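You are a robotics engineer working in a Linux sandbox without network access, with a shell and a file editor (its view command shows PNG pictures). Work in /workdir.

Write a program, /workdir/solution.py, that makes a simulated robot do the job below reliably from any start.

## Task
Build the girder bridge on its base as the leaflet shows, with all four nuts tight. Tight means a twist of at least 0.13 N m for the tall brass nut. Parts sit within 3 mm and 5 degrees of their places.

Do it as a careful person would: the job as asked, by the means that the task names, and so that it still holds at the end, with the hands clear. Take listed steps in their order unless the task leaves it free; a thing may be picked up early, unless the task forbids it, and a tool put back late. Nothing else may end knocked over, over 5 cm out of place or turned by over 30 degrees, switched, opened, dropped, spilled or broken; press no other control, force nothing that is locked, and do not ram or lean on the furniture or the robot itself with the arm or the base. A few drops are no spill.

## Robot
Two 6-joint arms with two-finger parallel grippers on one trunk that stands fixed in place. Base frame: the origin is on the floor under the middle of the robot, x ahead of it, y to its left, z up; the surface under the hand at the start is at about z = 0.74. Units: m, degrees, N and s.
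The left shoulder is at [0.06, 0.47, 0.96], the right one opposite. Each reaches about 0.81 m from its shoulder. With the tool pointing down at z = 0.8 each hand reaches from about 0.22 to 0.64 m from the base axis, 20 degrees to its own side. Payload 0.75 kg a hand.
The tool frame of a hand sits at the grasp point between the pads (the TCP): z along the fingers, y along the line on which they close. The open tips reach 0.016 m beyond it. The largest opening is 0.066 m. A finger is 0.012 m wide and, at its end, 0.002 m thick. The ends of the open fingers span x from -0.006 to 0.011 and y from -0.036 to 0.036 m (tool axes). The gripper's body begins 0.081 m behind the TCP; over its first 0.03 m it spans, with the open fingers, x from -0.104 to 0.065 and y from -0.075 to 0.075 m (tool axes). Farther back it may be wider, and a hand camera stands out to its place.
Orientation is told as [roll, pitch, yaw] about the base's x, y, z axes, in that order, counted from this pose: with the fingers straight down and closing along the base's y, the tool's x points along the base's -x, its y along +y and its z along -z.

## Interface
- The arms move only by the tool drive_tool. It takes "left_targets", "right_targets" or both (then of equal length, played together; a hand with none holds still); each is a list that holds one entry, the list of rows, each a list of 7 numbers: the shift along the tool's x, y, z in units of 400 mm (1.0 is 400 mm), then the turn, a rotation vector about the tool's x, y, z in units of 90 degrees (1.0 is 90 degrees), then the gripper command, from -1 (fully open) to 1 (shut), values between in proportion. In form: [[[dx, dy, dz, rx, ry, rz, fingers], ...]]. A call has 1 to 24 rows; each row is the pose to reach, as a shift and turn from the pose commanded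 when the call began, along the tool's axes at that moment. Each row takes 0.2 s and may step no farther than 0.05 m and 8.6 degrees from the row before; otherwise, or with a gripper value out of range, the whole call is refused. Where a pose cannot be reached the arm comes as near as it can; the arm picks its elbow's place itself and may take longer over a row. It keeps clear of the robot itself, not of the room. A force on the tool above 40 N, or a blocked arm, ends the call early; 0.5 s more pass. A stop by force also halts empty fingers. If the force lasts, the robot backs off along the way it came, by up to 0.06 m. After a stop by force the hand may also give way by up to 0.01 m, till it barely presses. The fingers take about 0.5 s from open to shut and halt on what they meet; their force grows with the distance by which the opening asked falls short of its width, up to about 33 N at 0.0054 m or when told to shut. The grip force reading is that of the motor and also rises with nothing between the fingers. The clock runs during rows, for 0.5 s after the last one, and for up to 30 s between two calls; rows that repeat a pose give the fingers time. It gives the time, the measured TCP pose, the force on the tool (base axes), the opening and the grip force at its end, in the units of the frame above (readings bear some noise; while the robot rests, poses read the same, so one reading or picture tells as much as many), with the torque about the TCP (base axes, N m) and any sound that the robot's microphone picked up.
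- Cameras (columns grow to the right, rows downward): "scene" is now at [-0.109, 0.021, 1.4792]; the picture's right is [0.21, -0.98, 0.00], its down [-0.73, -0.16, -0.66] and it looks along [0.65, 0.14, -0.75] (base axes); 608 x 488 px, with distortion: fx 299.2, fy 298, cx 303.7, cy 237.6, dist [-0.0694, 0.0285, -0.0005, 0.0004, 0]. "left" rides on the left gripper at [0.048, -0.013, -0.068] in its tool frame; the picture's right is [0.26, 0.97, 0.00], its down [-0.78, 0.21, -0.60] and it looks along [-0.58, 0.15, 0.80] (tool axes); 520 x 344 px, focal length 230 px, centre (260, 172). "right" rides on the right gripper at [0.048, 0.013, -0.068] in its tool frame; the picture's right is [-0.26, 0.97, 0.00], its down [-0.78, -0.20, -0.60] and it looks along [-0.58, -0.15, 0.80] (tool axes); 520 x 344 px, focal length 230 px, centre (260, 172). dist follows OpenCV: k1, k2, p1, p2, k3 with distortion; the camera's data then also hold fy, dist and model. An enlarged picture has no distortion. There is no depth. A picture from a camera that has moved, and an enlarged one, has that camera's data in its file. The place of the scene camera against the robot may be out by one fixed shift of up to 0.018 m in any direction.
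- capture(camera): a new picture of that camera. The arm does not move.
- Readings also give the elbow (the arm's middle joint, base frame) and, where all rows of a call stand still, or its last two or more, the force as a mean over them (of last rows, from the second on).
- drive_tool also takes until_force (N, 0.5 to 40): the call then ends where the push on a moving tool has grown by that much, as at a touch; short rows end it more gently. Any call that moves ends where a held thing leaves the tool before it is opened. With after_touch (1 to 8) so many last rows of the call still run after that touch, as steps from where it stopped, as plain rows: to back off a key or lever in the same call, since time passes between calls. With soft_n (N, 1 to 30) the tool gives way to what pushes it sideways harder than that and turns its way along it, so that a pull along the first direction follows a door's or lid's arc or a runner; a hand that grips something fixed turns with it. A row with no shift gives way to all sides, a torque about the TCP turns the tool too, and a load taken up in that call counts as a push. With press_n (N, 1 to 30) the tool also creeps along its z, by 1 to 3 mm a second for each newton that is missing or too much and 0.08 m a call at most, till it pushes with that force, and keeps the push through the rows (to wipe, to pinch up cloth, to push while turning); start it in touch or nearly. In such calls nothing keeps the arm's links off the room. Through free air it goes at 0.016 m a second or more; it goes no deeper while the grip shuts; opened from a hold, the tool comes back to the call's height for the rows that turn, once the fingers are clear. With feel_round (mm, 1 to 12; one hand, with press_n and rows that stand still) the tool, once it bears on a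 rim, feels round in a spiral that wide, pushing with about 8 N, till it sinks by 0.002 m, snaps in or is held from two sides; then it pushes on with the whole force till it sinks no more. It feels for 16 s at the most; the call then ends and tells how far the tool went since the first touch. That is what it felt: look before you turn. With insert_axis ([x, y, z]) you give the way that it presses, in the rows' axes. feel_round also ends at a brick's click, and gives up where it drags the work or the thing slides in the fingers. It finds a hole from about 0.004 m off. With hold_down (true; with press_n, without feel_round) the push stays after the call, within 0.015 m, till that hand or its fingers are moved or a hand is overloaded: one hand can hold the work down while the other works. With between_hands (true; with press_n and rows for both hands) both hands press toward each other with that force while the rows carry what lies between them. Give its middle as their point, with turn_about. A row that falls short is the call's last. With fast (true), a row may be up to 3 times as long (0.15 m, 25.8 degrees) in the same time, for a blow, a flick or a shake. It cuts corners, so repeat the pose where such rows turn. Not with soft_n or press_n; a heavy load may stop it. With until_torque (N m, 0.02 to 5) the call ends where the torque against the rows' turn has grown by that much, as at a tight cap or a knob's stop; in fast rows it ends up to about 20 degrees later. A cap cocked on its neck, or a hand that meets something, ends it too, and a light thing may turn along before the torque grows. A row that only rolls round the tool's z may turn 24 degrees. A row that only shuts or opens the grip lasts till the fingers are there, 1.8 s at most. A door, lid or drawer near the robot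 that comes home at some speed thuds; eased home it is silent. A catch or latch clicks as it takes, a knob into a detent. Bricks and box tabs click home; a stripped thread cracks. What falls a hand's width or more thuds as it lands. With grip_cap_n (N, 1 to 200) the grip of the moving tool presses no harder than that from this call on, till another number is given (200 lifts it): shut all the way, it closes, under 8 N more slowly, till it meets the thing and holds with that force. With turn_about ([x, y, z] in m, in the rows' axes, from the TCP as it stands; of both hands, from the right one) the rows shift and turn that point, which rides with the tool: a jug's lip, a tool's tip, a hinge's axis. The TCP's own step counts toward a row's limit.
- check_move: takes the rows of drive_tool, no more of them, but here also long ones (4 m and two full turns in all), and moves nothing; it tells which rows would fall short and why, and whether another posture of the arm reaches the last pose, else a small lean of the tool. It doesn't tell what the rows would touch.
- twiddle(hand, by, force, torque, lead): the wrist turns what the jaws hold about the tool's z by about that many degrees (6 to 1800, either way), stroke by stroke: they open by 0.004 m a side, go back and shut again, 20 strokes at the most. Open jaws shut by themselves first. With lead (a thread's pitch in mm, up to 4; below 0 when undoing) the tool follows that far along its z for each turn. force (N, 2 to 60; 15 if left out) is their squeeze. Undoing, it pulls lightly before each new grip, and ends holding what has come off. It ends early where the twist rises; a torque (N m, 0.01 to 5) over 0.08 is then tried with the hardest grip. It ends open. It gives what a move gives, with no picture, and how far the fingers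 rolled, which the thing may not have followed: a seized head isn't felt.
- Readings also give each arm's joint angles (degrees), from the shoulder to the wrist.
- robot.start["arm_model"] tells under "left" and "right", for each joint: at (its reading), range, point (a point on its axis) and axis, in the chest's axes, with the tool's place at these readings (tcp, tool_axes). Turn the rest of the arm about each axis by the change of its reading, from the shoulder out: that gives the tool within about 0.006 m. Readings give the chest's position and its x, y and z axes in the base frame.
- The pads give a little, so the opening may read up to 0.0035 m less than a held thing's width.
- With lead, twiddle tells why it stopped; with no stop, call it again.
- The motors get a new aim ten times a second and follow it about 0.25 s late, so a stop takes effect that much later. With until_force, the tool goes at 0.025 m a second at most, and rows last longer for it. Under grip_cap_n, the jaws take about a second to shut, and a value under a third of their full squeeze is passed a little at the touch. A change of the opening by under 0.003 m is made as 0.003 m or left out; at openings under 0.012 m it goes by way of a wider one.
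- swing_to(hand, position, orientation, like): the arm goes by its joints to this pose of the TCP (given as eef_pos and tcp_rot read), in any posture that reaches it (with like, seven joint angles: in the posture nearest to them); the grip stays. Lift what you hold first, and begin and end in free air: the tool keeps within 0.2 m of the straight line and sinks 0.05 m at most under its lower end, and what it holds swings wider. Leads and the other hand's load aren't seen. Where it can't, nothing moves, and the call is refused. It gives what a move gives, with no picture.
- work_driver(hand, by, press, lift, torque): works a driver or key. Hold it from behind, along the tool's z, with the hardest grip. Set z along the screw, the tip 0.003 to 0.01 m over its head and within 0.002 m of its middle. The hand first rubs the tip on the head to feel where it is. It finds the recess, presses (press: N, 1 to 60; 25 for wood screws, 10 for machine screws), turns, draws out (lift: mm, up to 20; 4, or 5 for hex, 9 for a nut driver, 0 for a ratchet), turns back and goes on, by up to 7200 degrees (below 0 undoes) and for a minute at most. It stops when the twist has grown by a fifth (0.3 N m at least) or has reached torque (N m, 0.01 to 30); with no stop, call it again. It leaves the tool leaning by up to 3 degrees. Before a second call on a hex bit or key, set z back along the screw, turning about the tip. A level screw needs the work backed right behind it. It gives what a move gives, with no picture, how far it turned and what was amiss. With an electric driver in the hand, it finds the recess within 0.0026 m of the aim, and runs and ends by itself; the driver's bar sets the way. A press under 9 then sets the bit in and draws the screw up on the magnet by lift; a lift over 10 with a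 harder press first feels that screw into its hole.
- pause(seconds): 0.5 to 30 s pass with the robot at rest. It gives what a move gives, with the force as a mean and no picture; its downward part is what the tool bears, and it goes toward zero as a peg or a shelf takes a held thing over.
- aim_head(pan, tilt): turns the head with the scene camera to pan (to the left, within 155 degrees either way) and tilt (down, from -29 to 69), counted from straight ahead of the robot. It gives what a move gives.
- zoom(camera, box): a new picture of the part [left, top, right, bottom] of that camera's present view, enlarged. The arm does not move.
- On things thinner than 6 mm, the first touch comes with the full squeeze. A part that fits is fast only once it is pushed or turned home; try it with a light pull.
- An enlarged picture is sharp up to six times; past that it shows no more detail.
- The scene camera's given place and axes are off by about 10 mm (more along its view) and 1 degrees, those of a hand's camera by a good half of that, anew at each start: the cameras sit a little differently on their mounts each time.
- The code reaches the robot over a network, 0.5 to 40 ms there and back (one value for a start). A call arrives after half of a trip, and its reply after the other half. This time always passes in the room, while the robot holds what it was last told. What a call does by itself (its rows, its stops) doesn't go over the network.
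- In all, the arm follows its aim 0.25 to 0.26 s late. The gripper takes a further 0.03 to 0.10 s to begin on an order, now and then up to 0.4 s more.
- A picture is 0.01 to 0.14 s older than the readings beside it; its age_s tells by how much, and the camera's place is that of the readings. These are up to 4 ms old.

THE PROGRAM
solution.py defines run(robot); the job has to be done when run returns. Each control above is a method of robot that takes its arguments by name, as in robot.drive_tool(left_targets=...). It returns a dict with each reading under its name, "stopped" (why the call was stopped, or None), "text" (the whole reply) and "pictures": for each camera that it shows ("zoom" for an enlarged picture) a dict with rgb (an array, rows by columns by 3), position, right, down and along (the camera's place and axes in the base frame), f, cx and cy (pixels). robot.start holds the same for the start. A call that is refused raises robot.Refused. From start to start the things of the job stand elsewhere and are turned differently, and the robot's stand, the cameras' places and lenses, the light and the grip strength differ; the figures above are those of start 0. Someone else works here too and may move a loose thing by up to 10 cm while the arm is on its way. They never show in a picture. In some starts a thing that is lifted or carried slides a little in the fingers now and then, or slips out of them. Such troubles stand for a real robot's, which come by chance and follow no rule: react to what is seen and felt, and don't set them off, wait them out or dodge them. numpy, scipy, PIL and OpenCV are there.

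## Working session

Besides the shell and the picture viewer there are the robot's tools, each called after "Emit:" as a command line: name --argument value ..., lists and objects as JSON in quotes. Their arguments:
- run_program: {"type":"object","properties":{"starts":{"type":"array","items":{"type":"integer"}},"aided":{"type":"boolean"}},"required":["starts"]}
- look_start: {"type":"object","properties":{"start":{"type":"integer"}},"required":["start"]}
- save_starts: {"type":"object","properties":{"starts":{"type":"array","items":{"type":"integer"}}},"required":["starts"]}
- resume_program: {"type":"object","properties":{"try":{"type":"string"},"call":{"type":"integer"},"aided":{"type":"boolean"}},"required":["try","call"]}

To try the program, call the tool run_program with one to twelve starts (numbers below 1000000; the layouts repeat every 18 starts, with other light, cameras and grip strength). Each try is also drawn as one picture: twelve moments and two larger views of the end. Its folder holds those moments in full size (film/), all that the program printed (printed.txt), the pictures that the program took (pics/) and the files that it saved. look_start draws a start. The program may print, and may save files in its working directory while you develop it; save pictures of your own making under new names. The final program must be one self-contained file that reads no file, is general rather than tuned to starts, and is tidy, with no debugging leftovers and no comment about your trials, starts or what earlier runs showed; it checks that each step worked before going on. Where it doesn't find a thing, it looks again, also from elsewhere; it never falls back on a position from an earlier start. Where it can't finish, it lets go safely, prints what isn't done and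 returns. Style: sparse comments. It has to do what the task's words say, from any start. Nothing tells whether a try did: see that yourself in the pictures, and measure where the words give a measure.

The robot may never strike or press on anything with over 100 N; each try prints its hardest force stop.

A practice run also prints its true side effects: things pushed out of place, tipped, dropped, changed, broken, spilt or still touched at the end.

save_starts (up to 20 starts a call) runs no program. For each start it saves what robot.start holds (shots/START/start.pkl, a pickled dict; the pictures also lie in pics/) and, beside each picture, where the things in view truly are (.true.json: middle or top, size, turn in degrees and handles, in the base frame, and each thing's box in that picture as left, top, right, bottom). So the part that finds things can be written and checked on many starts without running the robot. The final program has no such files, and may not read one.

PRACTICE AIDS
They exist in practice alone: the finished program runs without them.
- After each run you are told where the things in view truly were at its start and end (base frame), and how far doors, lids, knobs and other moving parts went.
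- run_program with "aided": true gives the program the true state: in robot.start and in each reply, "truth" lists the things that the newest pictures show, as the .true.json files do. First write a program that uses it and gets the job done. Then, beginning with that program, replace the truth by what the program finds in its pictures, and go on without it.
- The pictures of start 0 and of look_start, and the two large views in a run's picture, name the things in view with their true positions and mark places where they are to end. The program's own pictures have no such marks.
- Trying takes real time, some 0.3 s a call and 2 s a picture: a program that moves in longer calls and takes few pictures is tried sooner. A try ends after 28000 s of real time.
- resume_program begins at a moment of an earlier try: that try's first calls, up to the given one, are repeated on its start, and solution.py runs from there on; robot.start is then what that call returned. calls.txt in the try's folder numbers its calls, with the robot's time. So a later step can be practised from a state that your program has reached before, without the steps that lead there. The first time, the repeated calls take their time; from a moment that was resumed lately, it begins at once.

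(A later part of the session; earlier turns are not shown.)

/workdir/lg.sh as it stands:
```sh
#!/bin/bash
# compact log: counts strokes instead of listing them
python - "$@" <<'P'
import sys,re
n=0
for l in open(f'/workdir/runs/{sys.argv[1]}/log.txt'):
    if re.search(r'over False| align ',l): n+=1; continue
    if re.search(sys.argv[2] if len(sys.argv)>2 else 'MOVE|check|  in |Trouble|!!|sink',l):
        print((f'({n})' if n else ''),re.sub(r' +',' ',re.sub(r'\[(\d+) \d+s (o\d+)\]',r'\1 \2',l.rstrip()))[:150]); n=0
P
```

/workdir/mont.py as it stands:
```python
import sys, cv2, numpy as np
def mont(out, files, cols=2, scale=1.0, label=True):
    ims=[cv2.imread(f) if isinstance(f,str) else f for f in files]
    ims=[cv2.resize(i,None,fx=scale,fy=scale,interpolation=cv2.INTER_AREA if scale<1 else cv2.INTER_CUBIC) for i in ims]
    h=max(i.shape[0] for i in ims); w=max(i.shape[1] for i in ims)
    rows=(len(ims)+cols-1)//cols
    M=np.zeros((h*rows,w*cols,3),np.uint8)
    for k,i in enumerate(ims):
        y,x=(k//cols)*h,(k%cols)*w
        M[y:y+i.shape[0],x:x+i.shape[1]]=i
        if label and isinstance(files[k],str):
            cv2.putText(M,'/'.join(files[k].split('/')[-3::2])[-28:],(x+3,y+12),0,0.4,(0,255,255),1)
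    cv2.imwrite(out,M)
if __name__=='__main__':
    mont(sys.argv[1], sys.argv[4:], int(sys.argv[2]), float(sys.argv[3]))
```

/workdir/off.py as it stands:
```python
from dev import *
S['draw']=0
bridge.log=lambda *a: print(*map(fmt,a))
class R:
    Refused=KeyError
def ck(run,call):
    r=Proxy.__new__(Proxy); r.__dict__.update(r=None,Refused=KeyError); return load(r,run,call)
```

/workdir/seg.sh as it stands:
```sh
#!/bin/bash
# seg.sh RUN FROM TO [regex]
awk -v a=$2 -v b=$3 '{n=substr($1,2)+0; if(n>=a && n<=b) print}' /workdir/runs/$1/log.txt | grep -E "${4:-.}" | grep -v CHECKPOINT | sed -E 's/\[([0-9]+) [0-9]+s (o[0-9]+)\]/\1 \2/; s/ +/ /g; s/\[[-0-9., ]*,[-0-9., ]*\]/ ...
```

```bash
cd /workdir && cat src/d_room.py
```

```text
# ---------------------------------------------------------------- what stands on the table

AREA = np.array([[0.16, -0.76], [0.92, 0.68]])
CELL, LAYERS = 4 * MM, np.arange(0, 0.3, 8 * MM)
ON_TABLE = sigma((10, 10, 0.7), (0.2, 0.2, 8))


class Part:
    """A part at a pose in the room. `seat` is its pose on the base once it is seated; `near` a seat that it may have fallen into.

    A `hidden` part is one that the head's camera does not find; a `perched` one does not rest on a level surface;
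    a `vague` one might as well lie another way up.
    """

    def __init__(self, kind, at, near=None, seat=None):
        self.kind, self.at, self.seat, self.near = kind, at, seat, near
        self.tight = self.hidden = self.perched = self.vague = False

    def middle(self):
        return apply(self.at, self.kind.shape.middle)


class Room:
    def __init__(self):
        self.base, self.parts, self.phantoms = None, [], []
        self.clutter = self.floor = self.safe = None

    def set_base(self, at):
        self.base.at = at
        for part in self.seated():
            part.at = at @ part.seat

    def seated(self):
        return [part for part in self.parts if part.seat is not None]

    def loose(self, kind=None):
        return [part for part in self.parts if part.seat is None and kind in (None, part.kind)]

    def forget(self, part):
        if part in self.loose():
            self.parts.remove(part)
            self.phantoms.append(part)

    def things(self, but=()):
        return [thing for thing in [self.base] + self.parts if thing not in but]

    def cells(self, balls):
        index = np.rint((balls[..., :3] - np.r_[AREA[0], TABLE]) / [CELL, CELL, LAYERS[1]]).astype(int)
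        return tuple(np.moveaxis(index.clip(0, np.array(self.clutter.shape) - 1), -1, 0))

    def clutter_gap(self, balls):
        return self.clutter[self.cells(balls)] - balls[..., 3]

    def floor_gap(self, balls):
        return self.floor[self.cells(balls)[:2]]

    def gap(self, balls, but=(), limit=0.03, clutter=True):
        """For each set of balls (x, y, z, radius): the least distance, up to `limit`, to the things and the clutter."""
        P, radius = np.float32(balls[..., :3].reshape(-1, 3)), np.float32(balls[..., 3].ravel())
        gap = np.minimum(self.clutter_gap(balls).ravel(), limit) if clutter else np.full(len(P), limit)
        low = np.flatnonzero(P[:, 2] - radius < TABLE + 0.12 + limit)
        if len(low):
            reach = radius[low].max() + limit
            span = P[low].min(0) - reach, P[low].max(0) + reach
            for thing in self.things(but):
                corners = apply(thing.at, thing.kind.shape.corners)
                first, last = corners.min(0), corners.max(0)
                if np.all(first < span[1]) and np.all(last > span[0]):
                    near = low[np.all((P[low] > first - reach) & (P[low] < last + reach), 1)]
                    gap[near] = np.minimum(gap[near], thing.kind.distance(apply(np.float32(inv(thing.at)), P[near])) - radius[near])
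        return gap.reshape(balls.shape[:-1]).min(-1)

    def covered(self, pic, cam, but=(), more=()):
        """The pixels that known things cover."""
        bodies = [(thing.kind.shape, thing.at) for thing in self.things(but) if thing] + list(more)
        return np.uint8(paint(pic, cam, bodies, whole=True)[0] >= 0)

    def screens(self, but=()):
        return [(thing.kind.shape, [thing.at], 0.5 * MM) for thing in self.things(but) if thing]

    def support(self, xy):
        """The height of the surface under a point."""
        local = apply(inv(self.base.at), np.r_[xy[:2], TABLE])
        return TABLE + TOP * MM * np.all(np.abs(local[:2]) < BASE.shape.high[:2])

    def find_base(self, pic, cam):
        """Places the base, with what is built on it, by the scene picture; gives the camera's corrected pose."""
        built = [(BASE.shape, np.eye(4))] + [(part.kind.shape, part.seat) for part in self.seated()]
        but = [self.base] + self.seated()
        if self.base:
            centres = [self.base.at[:3, 3] + (x, y, 0) for x in (-0.08, 0, 0.08) for y in (-0.08, 0, 0.08)]
        else:
            _, _, stats, middles = cv2.connectedComponentsWithStats(np.uint8(pic.likeness(NAMES.index('teal')) > 0.5))
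            centres = [pic.ground(cam, middles[1 + k], TABLE + TOP * MM) for k in np.argsort(-stats[1:, 4])[:3]]
        yaws = heading(self.base.at) + np.arange(-60, 61, 4) * DEG if self.base else np.arange(-180, 0, 4) * DEG
        known = self.covered(pic, cam, but)
        tries = sorted((match(pic, cam, built, flat(x, y, TABLE, yaws), known, 0.045) for x, y, _ in centres), key=lambda t: -t[0])
        guesses = [at for score, at in tries[:2] if score > 0.25] + ([self.base.at] if self.base else [])
        bodies = {n: (shape, ['base', seat]) for n, (shape, seat) in enumerate(built)}
        free = {'base': sigma((20, 20, 0.01), (0.01, 0.01, 5)), 'camera': sigma(0.01, 0.01) if self.base else sigma((8, 8, 15), 1)}
        fits = [fit([(pic, ['camera'])], bodies, self.screens(but), {'base': at, 'camera': cam}, free, (12, 8, 6, 4, 3, 2, 2)) for at in guesses]
        best = max(fits, key=lambda f: f.merit, default=None)
        if best is None or best.share[None] < 0.5:
            raise Trouble('the base is not to be seen')
        self.base = self.base or Part(BASE, np.eye(4))
        self.set_base(flat(*best.poses['base'][:2, 3], TABLE, heading(best.poses['base'])))
        return best.poses['camera']

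    def unmoved(self, pic, cam, part):
        """Whether the picture shows a loose part where it is thought to be."""
        poses, _, seen, _ = fit([(pic, [cam])], {0: (part.kind.shape, ['shift', part.at])}, self.screens([part]),
                                {'shift': np.eye(4)}, {'shift': sigma((3, 3, 0.7), 0.001)}, (5, 3, 2, 1.5))
        log('  unmoved', part.kind.name, seen[0], poses['shift'][:3, 3] * 1e3) if seen[0] < 0.85 else 0  #DEV
        return seen[0] > 0.78 and np.linalg.norm(poses['shift'][:3, 3]) < 5 * MM

    def find_on_pins(self, pic, cam, kind, seat):
        """Adds the part, if any, that has fallen into a seat or hangs on its pins."""
        spread = sigma((1, 1, 4), (2, 2, 0.01 if kind.round else 15 if kind is NUT else 1))
        fits = [fit([(pic, [cam])], {0: (kind.shape, ['part'])}, self.screens(), {'part': self.base.at @ seat @ up(height)}, {'part': spread}, (5, 3, 2, 1.5))
                for height in np.arange(0, kind.tips - seat[2, 3] + 4 * MM, 6 * MM)]
        best = max(fits, key=lambda f: f.merit)
        log(' on pins', kind.name, best.share[0], best.merit, offset(inv(self.base.at @ seat) @ best.poses['part']))  #DEV
        if best.share[0] > 0.7 and np.linalg.norm((inv(self.base.at @ seat) @ best.poses['part'])[:2, 3]) < 4 * MM:
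            self.parts.append(Part(kind, best.poses['part'], seat))
            self.parts[-1].perched = True

    def find_parts(self, pic, cam, kind, count, blind=(), fallen=False):
        """Adds up to `count` loose parts of a kind that the picture shows and the room does not list yet."""
        tried, found = {}, []
        while len(found) < count:
            known = self.covered(pic, cam, more=blind)
            mask = np.uint8(pic.likeness(kind.colour) > 0.5) & (1 - cv2.dilate(known, np.ones((3, 3))))
            _, _, stats, middles = cv2.connectedComponentsWithStats(cv2.morphologyEx(mask, cv2.MORPH_CLOSE, np.ones((3, 3))))
            blobs = {tuple(stat): middle for stat, middle in zip(stats[1:], middles[1:]) if stat[4] >= 20}
            for stat in blobs.keys() - tried.keys():
                tried[stat] = self.best_rest([self.try_blob(pic, cam, kind, rest, blobs[stat], stat[4], known, blind)
                                              for rest in kind.rests[:None if fallen else 1]])
            score, part = max((tried[stat] for stat in blobs), key=lambda offer: offer[0], default=(0, None))
            if score < 1.25:
                break
            log(' found', kind.name, score, part.at[:3, 3] * 1e3, part.at[2, 2]) if fallen else 0  #DEV
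            found.append(part)
            self.parts.append(part)
            tried = {stat: offer for stat, offer in tried.items() if offer[0] < 0.5}
        return found

    @staticmethod
    def best_rest(offers):
        scores, parts, merits = zip(*offers)
        total = np.add(scores, np.divide(merits, max(1, *merits)))
        k = total.argmax()
        if parts[k]:
            parts[k].vague = (total > total[k] - 0.35).sum() > 1
        return scores[k], parts[k]

    def try_blob(self, pic, cam, kind, rest, middle, area, known, blind):
        """How well a patch of colour passes for a part that rests in this way; that part; and its count of edges."""
        shape, upright = kind.shape, rest[2, 2] > 0.9
        x, y, _ = pic.ground(cam, middle, TABLE + apply(rest, shape.middle)[2])
        if np.hypot(*(self.base.at[:2, 3] - (x, y))) > 0.62 or not np.all((AREA[0] < (x, y)) & ((x, y) < AREA[1])):
            return 0, None, 0
        step = 2 * np.pi if kind.round and upright else min(15 * DEG, 5 * MM / shape.radius)
        guesses = flat(x, y, self.support((x, y)), np.arange(0, 2 * np.pi / (len(kind.turns) if upright else 1), step))
        if not 0.2 < area / max((paint(pic, cam, [(shape, guesses[0] @ rest)])[0] == kind.colour).sum(), 1) < 4:
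            return 0, None, 0
        score, at = match(pic, cam, [(shape, rest)], guesses, known, 0.006 + 0.4 * shape.radius)
        if score < 0.35:
            return 0, None, 0
        screens = self.screens() + [(other, [T], 3 * MM) for other, T in blind]
        poses, _, seen, merit = fit([(pic, [cam])], {0: (shape, ['part', rest])}, screens, {'part': at}, {'part': ON_TABLE}, (5, 3, 2, 1.5))
        x, y, _ = poses['part'][:3, 3]
        part = Part(kind, flat(x, y, self.support((x, y)), heading(poses['part'])) @ rest)
        core = apply(part.at, kind.blocks[0, :3] + np.outer((-0.8, 0, 0.8), kind.blocks[0, 3:6] * (1, 0, 0)))
        if self.gap(np.c_[core, np.zeros(3)], clutter=False) < MM:
            return 0, None, 0
        refuted = sum(other.kind is kind and np.linalg.norm(other.middle() - part.middle()) < 0.008 and abs(other.at[2, 2] - part.at[2, 2]) < 0.3
                      for other in self.phantoms)
        return score + seen[0] - 0.12 * (1 - rest[2, 2]) - 0.3 * refuted, part, merit

    def refine(self, pic, cam):
        """Corrects the scene camera by all that stands upright on the table."""
        things = dict(enumerate([self.base] + self.loose()))
        free = {n: sigma((20, 20, 0.01), (0.01, 0.01, 5)) for n in map(str, things)}
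        poses = {str(n): thing.at for n, thing in things.items()}
        bodies = {n: (thing.kind.shape, [str(n)]) for n, thing in things.items()}
        poses = fit([(pic, ['camera'])], bodies, [], dict(poses, camera=cam), dict(free, camera=sigma((6, 6, 15), 1)), (2, 2, 2)).poses
        for n, thing in things.items():
            thing.at = poses[str(n)]
        return poses['camera']

    def map_clutter(self, pic, cam):
        """Bounds, by their silhouettes, the things on the table that are no part of the job."""
        light = np.log(cv2.GaussianBlur(pic.rgb.mean(2), (0, 0), 1.0) + 15)
        rough = np.hypot(cv2.Sobel(light, -1, 1, 0), cv2.Sobel(light, -1, 0, 1)) / 8 * pic.f / 1000
        covered = self.covered(pic, cam)
        known, around = (cv2.dilate(covered, np.ones((n, n))) > 0 for n in (15, 41))
        light -= np.median(light[around & ~known])
        busy = np.uint8((rough > 0.04) | (cv2.blur(pic.sat, (3, 3)) > 0.2) | (light < -0.6))
        count, regions = cv2.connectedComponents(1 - cv2.dilate(busy, np.ones((3, 3))), connectivity=4)
        border = np.bincount(regions[around], minlength=count)
        plain = (border > 100) & (np.abs(np.bincount(regions[around], light[around], count)) < 0.2 * border)
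        table = plain[regions] & (regions > 0)
        for thing in self.parts:
            outline = pic.project(apply(inv(cam) @ thing.at, thing.kind.shape.corners))
            known |= cv2.fillConvexPoly(np.zeros_like(busy), cv2.convexHull(np.int32(outline)), 1) > 0
        foreign = cv2.morphologyEx(np.uint8(~table & ~known), cv2.MORPH_OPEN, np.ones((7, 7)))
        X, Y = np.meshgrid(*[np.arange(a, b, CELL) for a, b in AREA.T], indexing='ij')

        def seen(mask, height, back=0):
            uv = pic.project(apply(inv(cam), np.dstack([X + back * CELL, Y, np.full_like(X, TABLE + height)])))
            return cv2.remap(np.uint8(mask), np.float32(uv), None, cv2.INTER_NEAREST, borderMode=cv2.BORDER_REPLICATE) > 0

        top = cv2.fillConvexPoly(np.zeros(X.shape, np.uint8), cv2.convexHull(cv2.findNonZero(np.uint8(seen(table, 0)))), 1) > 0
        # only the leaflets behind the base are tall, and they lean back; past the table's end, the wall would pass for one
        tall = (X > self.base.at[0, 3] + 0.09) & (Y > self.base.at[1, 3] - 0.3)
        columns, solid = top, np.zeros(X.shape + LAYERS.shape, bool)
        for k, height in enumerate(LAYERS):
            back = int(max(height - 0.02, 0) * 0.47 / CELL)
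            columns = columns & seen(foreign, height, back) & (tall | (height < 0.05))
            solid[back:, :, k] = columns[:len(X) - back]
        solid[..., 0] = solid[..., 1]
        self.clutter = np.float32(ndimage.distance_transform_edt(~solid, sampling=(CELL, CELL, LAYERS[1])))
        self.floor = np.float32(ndimage.distance_transform_edt(top & ~seen(foreign, 0), sampling=CELL))
        if self.safe is None:  # whatever lies between things that stand on the table is table
            self.safe = ConvexHull(np.vstack([apply(thing.at, thing.kind.shape.corners * (0.9, 1, 1))[:, :2] for thing in self.things()])).equations
```

```bash
cd /workdir && cat src/f_plan.py
```

```text
# ---------------------------------------------------------------- choosing grips and places to set things down

HOVER = 7 * MM
RELAY = 3
RIM = np.pad(BASE.shape.skin[BASE.shape.skin[:, 2] < 5 * MM], ((0, 0), (0, 1)))


class Hold:
    """A way to hold a part at a pose: how wide the fingers may open there, and how far above it they must let go."""

    def __init__(self, cost, at, opening, drop):
        self.cost, self.at, self.opening, self.drop = cost, at, opening, drop


class Move:
    def __init__(self, arm, part, grip, pick, put, seat=None):
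        self.arm, self.part, self.grip, self.pick, self.put, self.seat = arm, part, grip, pick, put, seat
        self.cost, self.base = pick.cost + put.cost + part.kind.effort[grip], arm.room.base.at


Slide = namedtuple('Slide', 'goal move blockers zone')


def entry(kind, seat):
    """How far above its seat a part's holes meet the tips that they go over."""
    tips = (TOP + 98.5) * MM if kind is TIE and abs(seat[0, 3]) < 0.05 else kind.tips
    return tips - seat[2, 3] - kind.holes[0, 2]


class Planner:
    def __init__(self, room, arms):
        self.room, self.arms, self.failed = room, arms, []

    def reach(self, arm, kind, at, grips, rise, least_elbow):
        """The strain of holding a part at each pose, by grip and by turn of the part."""
        T = (at[..., None, :, :] @ kind.turns)[..., None, :, :, :] @ kind.grips[grips, None]
        return np.maximum(strain(arm.joints(T), least_elbow), strain(arm.joints(up(rise) @ T), least_elbow - 3)), T

    def holds(self, arm, kind, at, rise, but=(), grips=None, drops=(0,), least_elbow=30):
        """For each grip that works, the best way to hold a part at a pose."""
        grips = np.arange(len(kind.grips)) if grips is None else np.array(grips, int)
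        cost, T = self.reach(arm, kind, at, grips, rise, least_elbow)
        g, turn = np.nonzero(np.isfinite(cost + kind.effort[grips, None]))
        best = {}
        for drop, spare in product(drops, (7 * MM, 4 * MM)):
            extra = drop / 0.012 + (spare < 5 * MM) * 0.5
            worth = np.array([grips[a] not in best or best[grips[a]].cost > cost[a, b] + extra for a, b in zip(g, turn)], bool)
            if not worth.any():
                continue
            a, b = g[worth], turn[worth]
            opening = np.minimum(kind.widths[grips[a]] + 2 * spare, OPEN)
            balls = place(gripper(opening), up(drop) @ T[a, b])
            fingers = self.room.gap(balls[:, :-len(BODY)], but, 7 * MM, clutter=False) / MM
            body = self.room.gap(balls[:, -len(BODY):], but, 20 * MM, clutter=False) / MM
            clutter = self.room.clutter_gap(balls).min(-1) / MM
            total = cost[a, b] + extra + np.square((7 - fingers) / 3.5) + ((20 - body) / 8) ** 3 + 4 * (clutter < 2) + (clutter < 8)
            for k in np.flatnonzero((fingers > 1.5) & (body > 4) & (clutter > -3) & ((balls[..., 2] - balls[..., 3]).min(-1) > TABLE + MM)):
                if grips[a[k]] not in best or total[k] < best[grips[a[k]]].cost:
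                    best[grips[a[k]]] = Hold(total[k], at @ kind.turns[b[k]], opening[k], drop)
        return best

    def shun(self, arm, kind, holds, end):
        """Raises the cost of holds that are like those of moves which failed at this end ('pick' or 'put')."""
        for move, (grip, hold) in product(self.failed, holds.items()):
            if move.part.kind is kind and np.linalg.norm(apply(getattr(move, end).at - hold.at, kind.shape.middle)) < 0.015:
                hold.cost += 0.7 + 2 * (move.arm is arm and kind.styles[grip] == kind.styles[move.grip])
        return holds

    def picks(self, arm, part):
        """The holds for taking a part; one that lies, and is alike at both ends, may be stood on either."""
        ways = part.at @ np.array(part.kind.ends)
        found = [item for at in ways[ways[:, 2, 2] > ways[:, 2, 2].max() - 0.5] for item in self.holds(arm, part.kind, at, 0.04, [part], least_elbow=20).items()]
        return self.shun(arm, part.kind, dict(sorted(found, key=lambda item: -item[1].cost)), 'pick')

    def puts(self, arm, kind, seat, but):
        drops = (0, 0.01, 0.02, 0.03) if kind is PIER else (0.007,) if kind is NUT else (0, 0.005)
        holds = self.holds(arm, kind, self.room.base.at @ seat, entry(kind, seat) + 0.02, but, np.flatnonzero(kind.firm), drops)
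        return self.shun(arm, kind, holds, 'put')

    def to_seat(self, parts, seats):
        """The best next move that brings one of the parts to, or nearer to, one of the seats."""
        kind = parts[0].kind
        picks = {(arm, part): self.picks(arm, part) for arm in self.arms for part in parts}
        puts = {(arm, n): self.puts(arm, kind, seat, parts[:len(parts) == 1]) for arm in self.arms for n, seat in enumerate(seats)}
        moves = [Move(arm, part, grip, picks[arm, part][grip], put, seats[n]) for (arm, n), holds in puts.items()
                 for part in parts for grip, put in holds.items() if grip in picks[arm, part]]
        best = min(moves, key=lambda move: move.cost, default=None)
        if best and best.cost < 7:
            return best
        onward = self.table(kind, [(arm, holds) for (arm, _), holds in puts.items()])
        for part in sorted(parts, key=lambda p: self.table(kind, [(arm, picks[arm, p]) for arm in self.arms]).min()):
            relay = self.aside(part, onward)
            if relay:
                return relay if best is None or relay.cost + RELAY < best.cost else best
        return best

    def table(self, kind, found):
        """The least cost by arm and grip, from (arm, holds) pairs."""
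        cost = np.full((len(self.arms), len(kind.grips)), np.inf)
        for arm, holds in found:
            for grip, hold in holds.items():
                cost[self.arms.index(arm), grip] = min(cost[self.arms.index(arm), grip], hold.cost)
        return cost

    def spots(self, part, avoid):
        """Poses on the free table, or on the bare base, where a part can stand well clear of everything."""
        kind, room = part.kind, self.room
        yaws = np.arange(0, 2 * np.pi / len(kind.turns) - 0.01, 22.5 * DEG)
        x, y, yaw = np.array(list(product(np.arange(*AREA[:, 0], 0.015), np.arange(*AREA[:, 1], 0.02), yaws))).T
        at = flat(x, y, TABLE, yaw)
        foot = kind.shape.skin[kind.shape.skin[:, 2] < 2 * MM]
        ends = apply(at, foot[[foot[:, 0].argmin(), foot[:, 0].argmax()]])
        at = at[(ends[..., :2] @ room.safe[:, :2].T + room.safe[:, 2] < 0).all((1, 2))]
        foot = np.c_[foot, np.zeros(len(foot))][::len(foot) // 16 + 1]
        balls = place(foot, at)
        at = at[(room.gap(balls, [part], clutter=False) > 0.016) & (room.floor_gap(balls).min(-1) > 0.012)]
        if avoid is not None:
            at = at[((place(foot, at)[..., :2] @ avoid[:, :2].T + avoid[:, 2]).max(-1) > 0.025).all(-1)]
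        if kind in (PIER, GIRDER) and avoid is None:
            x, y, yaw = np.array(list(product((-0.04, -0.02, 0, 0.02, 0.04), (-0.03, -0.015, 0, 0.015, 0.03), yaws))).T
            on_base = flat(x, y, TOP * MM, yaw)
            on_base = room.base.at @ on_base[np.abs(place(foot, on_base)[..., 1]).max(1) < 0.055]
            at = np.concatenate([at, on_base[room.gap(place(foot, up(0.02) @ on_base), [part], clutter=False) > 0.016]])
        return at

    def aside(self, part, onward=None, avoid=None):
        """A move to a free spot from where the part gets on best, given the cost of its last move by arm and grip."""
        kind = part.kind
        picks = [self.picks(arm, part) for arm in self.arms]
        first = self.table(kind, zip(self.arms, picks)) + kind.effort
        last = kind.effort + (np.zeros_like(first) if onward is None else onward)
        spots = self.spots(part, avoid)
        if not (np.isfinite(first).any() and np.isfinite(last).any() and len(spots)):
            return None
        grips = set()
        for style, cost in product(np.unique(kind.styles), (*first, *last, kind.effort)):
            alike = np.flatnonzero(kind.styles == style)
            grips.add(alike[(cost[alike] + 1e-3 * kind.effort[alike]).clip(0, 1e3).argmin()])
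        grips = sorted(grips)
        first, last = first[:, grips], last[:, grips]
        there = np.array([[self.reach(arm, kind, spots, [grip], 0.04, 24)[0].min((1, 2)) for grip in grips] for arm in self.arms])
        way = 3 * np.linalg.norm(spots[:, :2, 3] - part.at[:2, 3], axis=1)
        checked, doubt = {}, np.zeros(len(spots))
        for _ in range(80):
            rest = (there + last[..., None]).min((0, 1))
            hop = (there + doubt + rest).min(2) + kind.effort[grips] + 2 * RELAY
            total = first[..., None] + there + way + doubt + np.minimum(rest, (there + hop[..., None]).min((0, 1)))
            a, g, k = np.unravel_index(total.argmin(), total.shape)
            if not np.isfinite(total[a, g, k]):
                break
            if k in checked:
                move = Move(self.arms[a], part, grips[g], picks[a][grips[g]], checked[k][a][grips[g]])
                move.cost = total[a, g, k]
                return move
            checked[k] = [self.holds(arm, kind, spots[k], 0.04, [part], grips, least_elbow=24) for arm in self.arms]
            for (arm, holds), end in product(zip(self.arms, checked[k]), ('pick', 'put')):
                self.shun(arm, kind, holds, end)
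            there[..., k] = self.table(kind, zip(self.arms, checked[k]))[:, grips]
            doubt += 0.15 + 0.3 * (np.linalg.norm(spots[:, :2, 3] - spots[k, :2, 3], axis=1) < 0.025)
            doubt[list(checked)] = 0
        return None

    def rescue(self, part):
        """A move that just takes up a fallen part, by the grip that comes nearest to setting it upright."""
        moves = [Move(arm, part, grip, pick, pick) for arm in self.arms for grip, pick in self.picks(arm, part).items()]
        return min(moves, key=lambda move: move.cost, default=None)

    def put_away(self, arm):
        """A move that sets the held part down on a free spot, however it sits in the fingers; upright if it can."""
        part, opening = arm.held, min(arm.width() + 0.012, OPEN)
        places = self.spots(part, None)[:, None] @ part.kind.turns[::1 + 2 * part.kind.round]
        for rest, end in product(part.kind.rests[:1] + part.kind.tipped + part.kind.rests[1:], part.kind.ends):
            spots = places.reshape(-1, 4, 4) @ rest @ end
            tools = spots @ inv(arm.grip)
            cost = strain(arm.joints(tools), 24) + strain(arm.joints(up(0.04) @ tools), 24) + 4 * (1 + tools[:, 2, 2])
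            toward = (shoulder(arm.side) - spots[:, :3, 3])[:, :2]
            cost += 6 * np.linalg.norm(spots[:, :2, 3] - (0.42, 0.2 * arm.side), axis=1) - 4 * (toward * spots[:, :2, 2]).sum(1)
            for k in np.argsort(cost)[:200]:
                balls = place(gripper(opening), tools[k])
                clear = self.room.gap(balls, [part]) > 5 * MM and self.room.gap(balls[-len(BODY):], [part]) > 12 * MM
                if np.isfinite(cost[k]) and clear and (balls[:, 2] - balls[:, 3]).min() > TABLE - MM:
                    hold = Hold(0, spots[k], opening, 0)
                    return Move(arm, part, 0, hold, hold)
        raise Trouble(f'there is no free spot for the {part.kind.name}')

    def top_strain(self, bases, spare):
        """For each pose of the base: the strain of putting on the trusses, ties and nuts, with some reach to spare."""
        cost = np.zeros(len(bases))
        for kind in (NUT, TRUSS, TIE):
            grips = np.flatnonzero(kind.firm & (kind.effort < 2.2) & (kind.leans % 15 == 0))
            for seat in kind.seats:
                k = np.flatnonzero(np.isfinite(cost))
                if len(k):
                    costs = [self.reach(arm, kind, flat(spare, -spare * arm.side, 0) @ bases[k] @ seat, grips, entry(kind, seat) + 0.02, 30)[0]
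                             for arm in self.arms]
                    cost[k] += (np.min(costs, (0, 3)) + kind.effort[grips]).min(-1)
        return cost

    def slid(self, slides):
        base = self.room.base.at
        return flat(base[0, 3] + slides[..., 0], base[1, 3] + slides[..., 1], TABLE, heading(base) + slides[..., 2])

    def take_strain(self, parts):
        """The least cost of taking one of these parts."""
        kind = parts[0].kind
        return (self.table(kind, [(arm, self.picks(arm, part)) for arm in self.arms for part in parts]) + kind.effort).min()

    def nut_strain(self, at):
        """How hard the loose nuts are to take with the finished bridge standing at a pose."""
        room, base, parts = self.room, self.room.base.at, self.room.parts
        nuts = room.loose(NUT)
        room.parts = room.seated() + nuts + [Part(kind, at, seat=seat) for kind in (TRUSS, TIE) for seat in kind.seats]
        room.set_base(at)
        cost = sum(min(self.take_strain([nut]), 40) for nut in nuts)
        room.parts = parts
        room.set_base(base)
        return cost

    def station(self):
        """A slide of the base that brings its top within reach and frees the nuts behind it; None if there is no need."""
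        base = self.room.base.at
        least = self.nut_strain(up(-1) @ base)
        in_reach = self.top_strain(base[None], 4 * MM)[0] < 10
        if in_reach and self.nut_strain(base) < least + 6:
            return None
        slides = np.array(list(product(np.arange(-0.18, 0.001, 0.01), np.arange(-0.2, 0.201, 0.01), (-12 * DEG, 0, 12 * DEG))))
        slide = self.best_slide(slides, self.top_strain(self.slid(slides), 12 * MM), lambda at: max(self.nut_strain(at) - least, 0))
        if slide is None and not in_reach:
            raise Trouble('the base cannot be brought within reach')
        return slide if slide and np.linalg.norm((slide.goal - base)[:2, 3]) > 0.015 or not in_reach else None

    def unblock(self, parts, seats, most):
        """A slide of the base after which one of the parts can be taken and seated, at a cost below `most`; or None."""
        room, base, kind = self.room, self.room.base.at, parts[0].kind
        slides = np.array(list(product((0, -0.025, -0.05), (-0.06, -0.045, -0.03, 0, 0.03, 0.045, 0.06), (0,))))
        cost = []
        for at in self.slid(slides):
            room.set_base(at)
            puts = self.table(kind, [(arm, self.puts(arm, kind, seat, ())) for arm in self.arms for seat in seats])
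            cost.append(self.take_strain(parts) + puts.min())
        room.set_base(base)
        return self.best_slide(slides, np.where(np.array(cost) < most, cost, np.inf))

    def best_slide(self, slides, cost, more_cost=lambda at: 0):
        """Of these slides (x, y, yaw), the best that can be made, by a seated part as a handle or else by pushing."""
        room, base = self.room, self.room.base.at
        cost = cost + 50 * np.hypot(slides[:, 0], 1.5 * slides[:, 1]) + 8 * np.abs(slides[:, 2])
        handles = [(arm, part, grip, pick) for part in room.seated() if part.kind in (PIER, GIRDER, DECK) and len(room.seated()) < 8
                   for arm in self.arms for grip, pick in self.picks(arm, part).items() if part.kind.firm[grip]]
        movable = {part: any(self.picks(arm, part) for arm in self.arms) for part in room.loose()}
        best = (np.inf, None)
        for k in np.argsort(cost)[:400]:
            if cost[k] >= best[0]:
                break
            goal = self.slid(slides[k])
            swept = place(RIM, self.slid(np.outer(np.linspace(0.3, 1, 8) ** 2, slides[k]))).reshape(-1, 4)
            blockers = [part for part in room.loose() if part.kind.distance(apply(inv(part.at), swept[:, :3])).min()
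                        < min(0.014, part.kind.distance(apply(inv(part.at) @ base, RIM[:, :3])).min() - MM)]
            total = cost[k] + 3 * len(blockers) + 600 * max(0.015 - room.floor_gap(swept).min(), 0)
            if total < best[0] and all(movable[part] for part in blockers):
                moves = [Move(arm, part, grip, pick, Hold(0, goal @ inv(base) @ pick.at, pick.opening, 0)) for arm, part, grip, pick in handles]
                for move in moves:
                    move.cost += strain(move.arm.joints(move.put.at @ move.part.kind.grips[move.grip]))
                    move.cost += {DECK: 0, GIRDER: 8, PIER: 8 + 1e3 * max(np.hypot(*slides[k, :2]) - 0.06, 0)}[move.part.kind]
                move = min(moves, key=lambda m: m.cost, default=None)
                total += move.cost / 4 if move else 5
                total += more_cost(goal) if total < best[0] else 0
                if total < best[0] and (move or self.shove(goal)):
                    best = total, Slide(goal, move, blockers, ConvexHull(swept[:, :2]).equations)
        return best[1]

    def shove(self, home):
        """The best push of the base toward a pose: the arm, the tool's pose on the base, and where the base goes; or None."""
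        room, base = self.room, self.room.base.at
        way, turn = (home - base)[:2, 3], np.clip(heading(inv(base) @ home), -6 * DEG, 6 * DEG)
        best = (np.inf, None)
        for side, length in product(range(4), (0.02, 0.035, 0.05, 0.07)):
            face = flat(0, 0, 0, side * np.pi / 2) @ flat(-BASE.shape.high[side % 2], 0, 10.5 * MM)
            shift = length * (base @ face)[:2, 0]
            gain = np.linalg.norm(way) - np.linalg.norm(way - shift)
            t = np.linspace(0, 1, 5)
            path = flat(*(base[:2, 3] + np.outer(t, shift)).T, TABLE, heading(base) + t * turn)
            cost = -200 * gain + 600 * max(0.01 - room.floor_gap(place(RIM, path[1:])).min(), 0)
            for arm, lean, roll in product(self.arms, (25, 35), (0, 1)) if gain > 4 * MM else ():
                R = spin(1, -lean * DEG) @ DOWN @ spin(2, roll * np.pi)
                touch = face @ pose(R, -R @ (FINGER[0, 1 + roll] * MM, 0, PAD[2]))
                total = cost + strain(arm.joints(np.array([path @ touch, up(0.04) @ path @ touch]))).max() + lean / 25
                if total < best[0]:
                    hand = place(gripper(OPEN), base @ touch)
                    behind = hand - np.r_[0.02 * shift / length, 0, 0]
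                    if room.gap(hand, [room.base], clutter=False) > 4 * MM and room.gap(behind) > 4 * MM:
                        best = total, (arm, touch, path[-1])
        return best[1]
```

```bash
cd /workdir && W=170 ./seg.sh 038_start20 586 645; ls runs/038_start20/p | sort -n | awk -F. '$1>585 && $1<645' | tr '\n' ' '; cat t38.py | head -60
```

```text
586 o223 base 4 0.70 [-0. 0. -0. 0. 0. 0.] hand [ 0.4 -1.3 0.4 -0.4 0.1 -0.1]
586 o224 check 0.92 [-0.2 0.4 0.2 -0.5 -0. -0. ]
586 o224 MOVE truss l lean -22 pad [ 0. 0. 45.3] c 0.9=0.0+0.2 drop 0 [549.9 180.9]->[486.1 -26.7 793.1] SEAT
590 o225 locate truss 0.95 [ 0.5 0.2 0.5 0.1 0. -0.1]
590 o225 align 0.92 [-0.4 0.8 0.2 0. 0.1 0. ] 89.94
592 o225 down [-1. 0.3 1. -0.2 -0. 0.1] [ 1.3 -0.3 -0.6]
593 o225 width 11.50 12.00 32.70
596 o226 inspect 0 0.87 476.50 [ 0.2 -0.2 -1.1 0.3 -0. 0.1] hand [ 0.5 -0.4 0.9 0.1 0. -0.1] 11.50
597 o226 !! drive_tool stopped in row 19 (left hand): the held thing left the tool; the commanded pose is now the measured one ['stopped in row 19 (left hand): the held t
597 o226 TROUBLE the truss has slipped out of the fingers bridge.py", line 938, in drive
610 o226 on pins truss 0.23 -55.50 [ 0.1 -0. -1.1 2.4 -0.7 0.3]
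610 o226 survey [448.3 -30.1] -84.91 missing 
641 o230 TROUBLE no truss is to be found ridge.py", line 1964, in fetch
586.png 590.png 595.png 596.png 603.png 604.png 605.png 606.png 607.png 608.png 609.png 610.png 613.png 617.png 621.png 625.png 628.png 631.png 634.png 637.png 641.png 643.png 644.png from off import *
import glob
class Replay:
    """gives the saved zooms of a run from a call on"""
    Refused=KeyError
    def __init__(s,run,call):
        calls=sorted(int(f[:-4]) for f in os.listdir(f'runs/{run}/p')); js=[f for f in sorted(glob.glob(f'runs/{run}/pics/*.json'),key=lambda f:int(os.path.basename(f).split('_')[0])) if '/000_' not in f]
        assert len(calls)==len(js),(len(calls),len(js))
        s.q=[(f'runs/{run}/p/{c}.png',j) for c,j in zip(calls,js) if c>call]; s.start=pickle.load(open(f'runs/{run}/ck/start.pkl','rb'))
    def zoom(s,**k):
        p,j=s.q.pop(0); return {'pictures':{'zoom':dict(json.load(open(j)),rgb=cv2.imread(p)[...,::-1])}}
def resurvey(run,call,keep=True):
    j=ck(run,call); j.scene.robot=Replay(run,call)
    for a in j.arms: a.parked=True
    if not keep: j.room.unmoved=lambda *a:False
    j.survey(); return j
if __name__=='__main__':
  for run,call in (('036_start17',619),('036_start10',759),('036_start1',87),('036_start9',288),('036_start16',1090)):
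    for keep in (True,False):
        out=[]; bridge.log=lambda *a: out.append(' '.join(map(fmt,a)))
        j=resurvey(run,call,keep); print(run,keep,[(p.kind.name,round(p.at[2,2],1)) for p in j.room.loose() if p.at[2,2]<.9],[o for o in out if ('unmoved' in o or 'found' in o) and keep])
        if not keep: print('   ',' '.join(o[9:].replace(' ','').replace('.0)',')') for o in out if 'offers' in o and ('nut' in o or 'tie' in o and '17' in run)))
```

```bash
cd /workdir && python mont.py v/m.png 2 1 runs/038_start20/film/11_1333s.png runs/038_start20/p/{613,617,628}.png && python -c "
import cv2;print(cv2.imread('/workdir/v/m.png').shape)"
```

```text
(800, 1280, 3)
```

View /workdir/v/m.png

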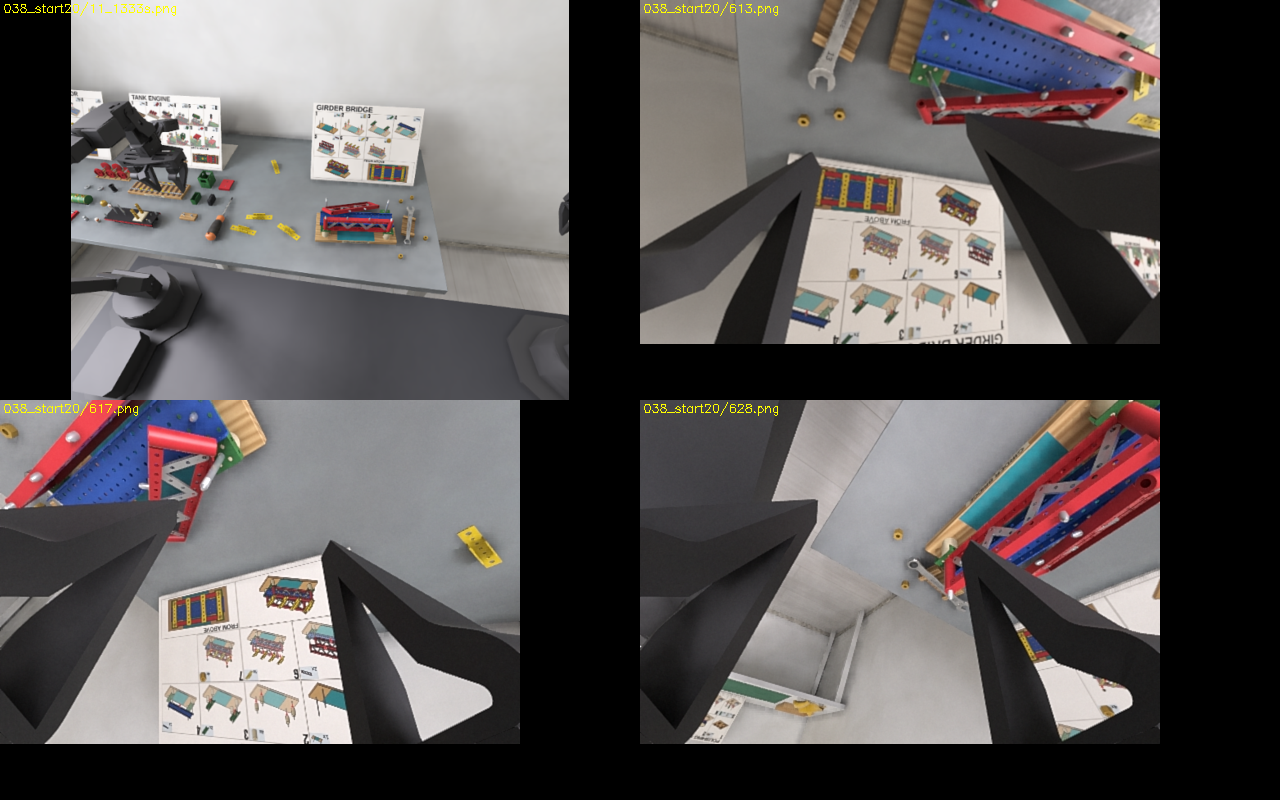

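```bash
cd /workdir && ./lg.sh 038_start28 'MOVE tie|TROUBLE|survey|found|locate tie|unmoved' | head -40
```

```text
 14 o0 survey [555.4 76.2] -90.85 missing [0, 0, 0, 0, 0, 0]
(49) 532 o217 MOVE tie l lean 0 pad [0. 0. 3.] c 0.1=0.1+0.1 drop 0 [526.9 319. ]->[406. 135.9 845.2] SEAT
 536 o218 locate tie 1.00 [ 0.4 -0. 1. -0.1 -0.1 -0. ]
(3) 568 o229 MOVE tie l lean 0 pad [0. 0. 3.] c 0.2=0.1+0.1 drop 0 [349.3 324.7]->[406.2 68.1 845.1] SEAT
 572 o230 locate tie 1.00 [-0.3 -0.2 0.5 -0. 0. -0.1]
(1) 574 o231 locate tie 0.99 [ 0.1 -0.2 -0.1 -0.1 -0.1 0. ]
(3) 602 o242 MOVE tie l lean 8 pad [12. 0. 3.8] c 1.9=1.0+0.4 drop 0 [366.9 423.5]->[406.5 0.4 845.1] SEAT
 605 o243 locate tie 0.99 [ 0.3 -0.1 0.7 0. -0.1 0.2]
(1) 607 o244 locate tie 0.99 [ 0. 0. -0.1 0.1 -0.1 -0. ]
(3) 632 o253 MOVE tie l lean -38 pad [-12. 0. 6.7] c 5.3=2.2+0.8 drop 0 [308.3 313. ]->[406.6 -67.2 845.1] SEAT
 637 o254 locate tie 0.50 [-0.2 0.4 0.6 -0. 0.1 -0. ]
 637 o254 TROUBLE the tie is not where it was ridge.py", line 1556, in grasp
 650 o254 unmoved nut 0.83 [-0.3 -0.1 -0. ]
 650 o254 found tie 1.54 [308.1 312.8 740. ] 1.00
 650 o254 survey [406.2 34.2] -89.98 missing [0, 0, 0, 0, 0, 0]
 650 o254 MOVE tie l lean -45 pad [0. 0. 7.2] c 5.2=1.4+1.1 drop 0 [308.1 312.8]->[406.2 -67.4 845.1] SEAT
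 653 o255 locate tie 0.69 [ 0.4 0.6 0.4 0.1 0.1 -0.3]
(1) 655 o256 locate tie 0.51 [-0.4 0.3 -0.2 -0.1 0.1 0.3]
 655 o256 TROUBLE the tie is not where it was ridge.py", line 1556, in grasp
 668 o256 unmoved nut 0.83 [-0.3 -0.1 -0. ]
 668 o256 survey [406.2 34.2] -89.98 missing [0, 0, 0, 0, 1, 0]
 697 o267 found tie 1.39 [307.9 313.2 752. ] -1.00
 700 o270 TROUBLE there is no way to move a tie on bridge.py", line 2031, in step
 713 o270 unmoved nut 0.83 [-0.3 -0.1 -0. ]
 713 o270 survey [406.2 34.2] -89.98 missing [0, 0, 0, 0, 0, 0]
 713 o270 TROUBLE there is no way to move a tie on bridge.py", line 2031, in step
 725 o270 unmoved nut 0.83 [-0.3 -0.1 -0. ]
 725 o270 survey [406.2 34.2] -89.98 missing [0, 0, 0, 0, 0, 0]
 725 o270 TROUBLE there is no way to move a tie on bridge.py", line 2031, in step
 737 o270 unmoved nut 0.83 [-0.3 -0.1 -0. ]
 737 o270 survey [406.2 34.2] -89.98 missing [0, 0, 0, 0, 0, 0]
 737 o270 TROUBLE there is no way to move a tie on bridge.py", line 2031, in step
 749 o270 unmoved nut 0.83 [-0.3 -0.1 -0. ]
 749 o270 survey [406.2 34.2] -89.98 missing [0, 0, 0, 0, 0, 0]
 749 o270 TROUBLE there is no way to move a tie on bridge.py", line 2031, in step
 761 o270 unmoved nut 0.83 [-0.3 -0.1 -0. ]
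 761 o270 survey [406.2 34.2] -89.98 missing [0, 0, 0, 0, 0, 0]
 761 o270 TROUBLE there is no way to move a tie on bridge.py", line 2031, in step
 773 o270 unmoved nut 0.83 [-0.3 -0.1 -0. ]
 773 o270 survey [406.2 34.2] -89.98 missing [0, 0, 0, 0, 0, 0]
```

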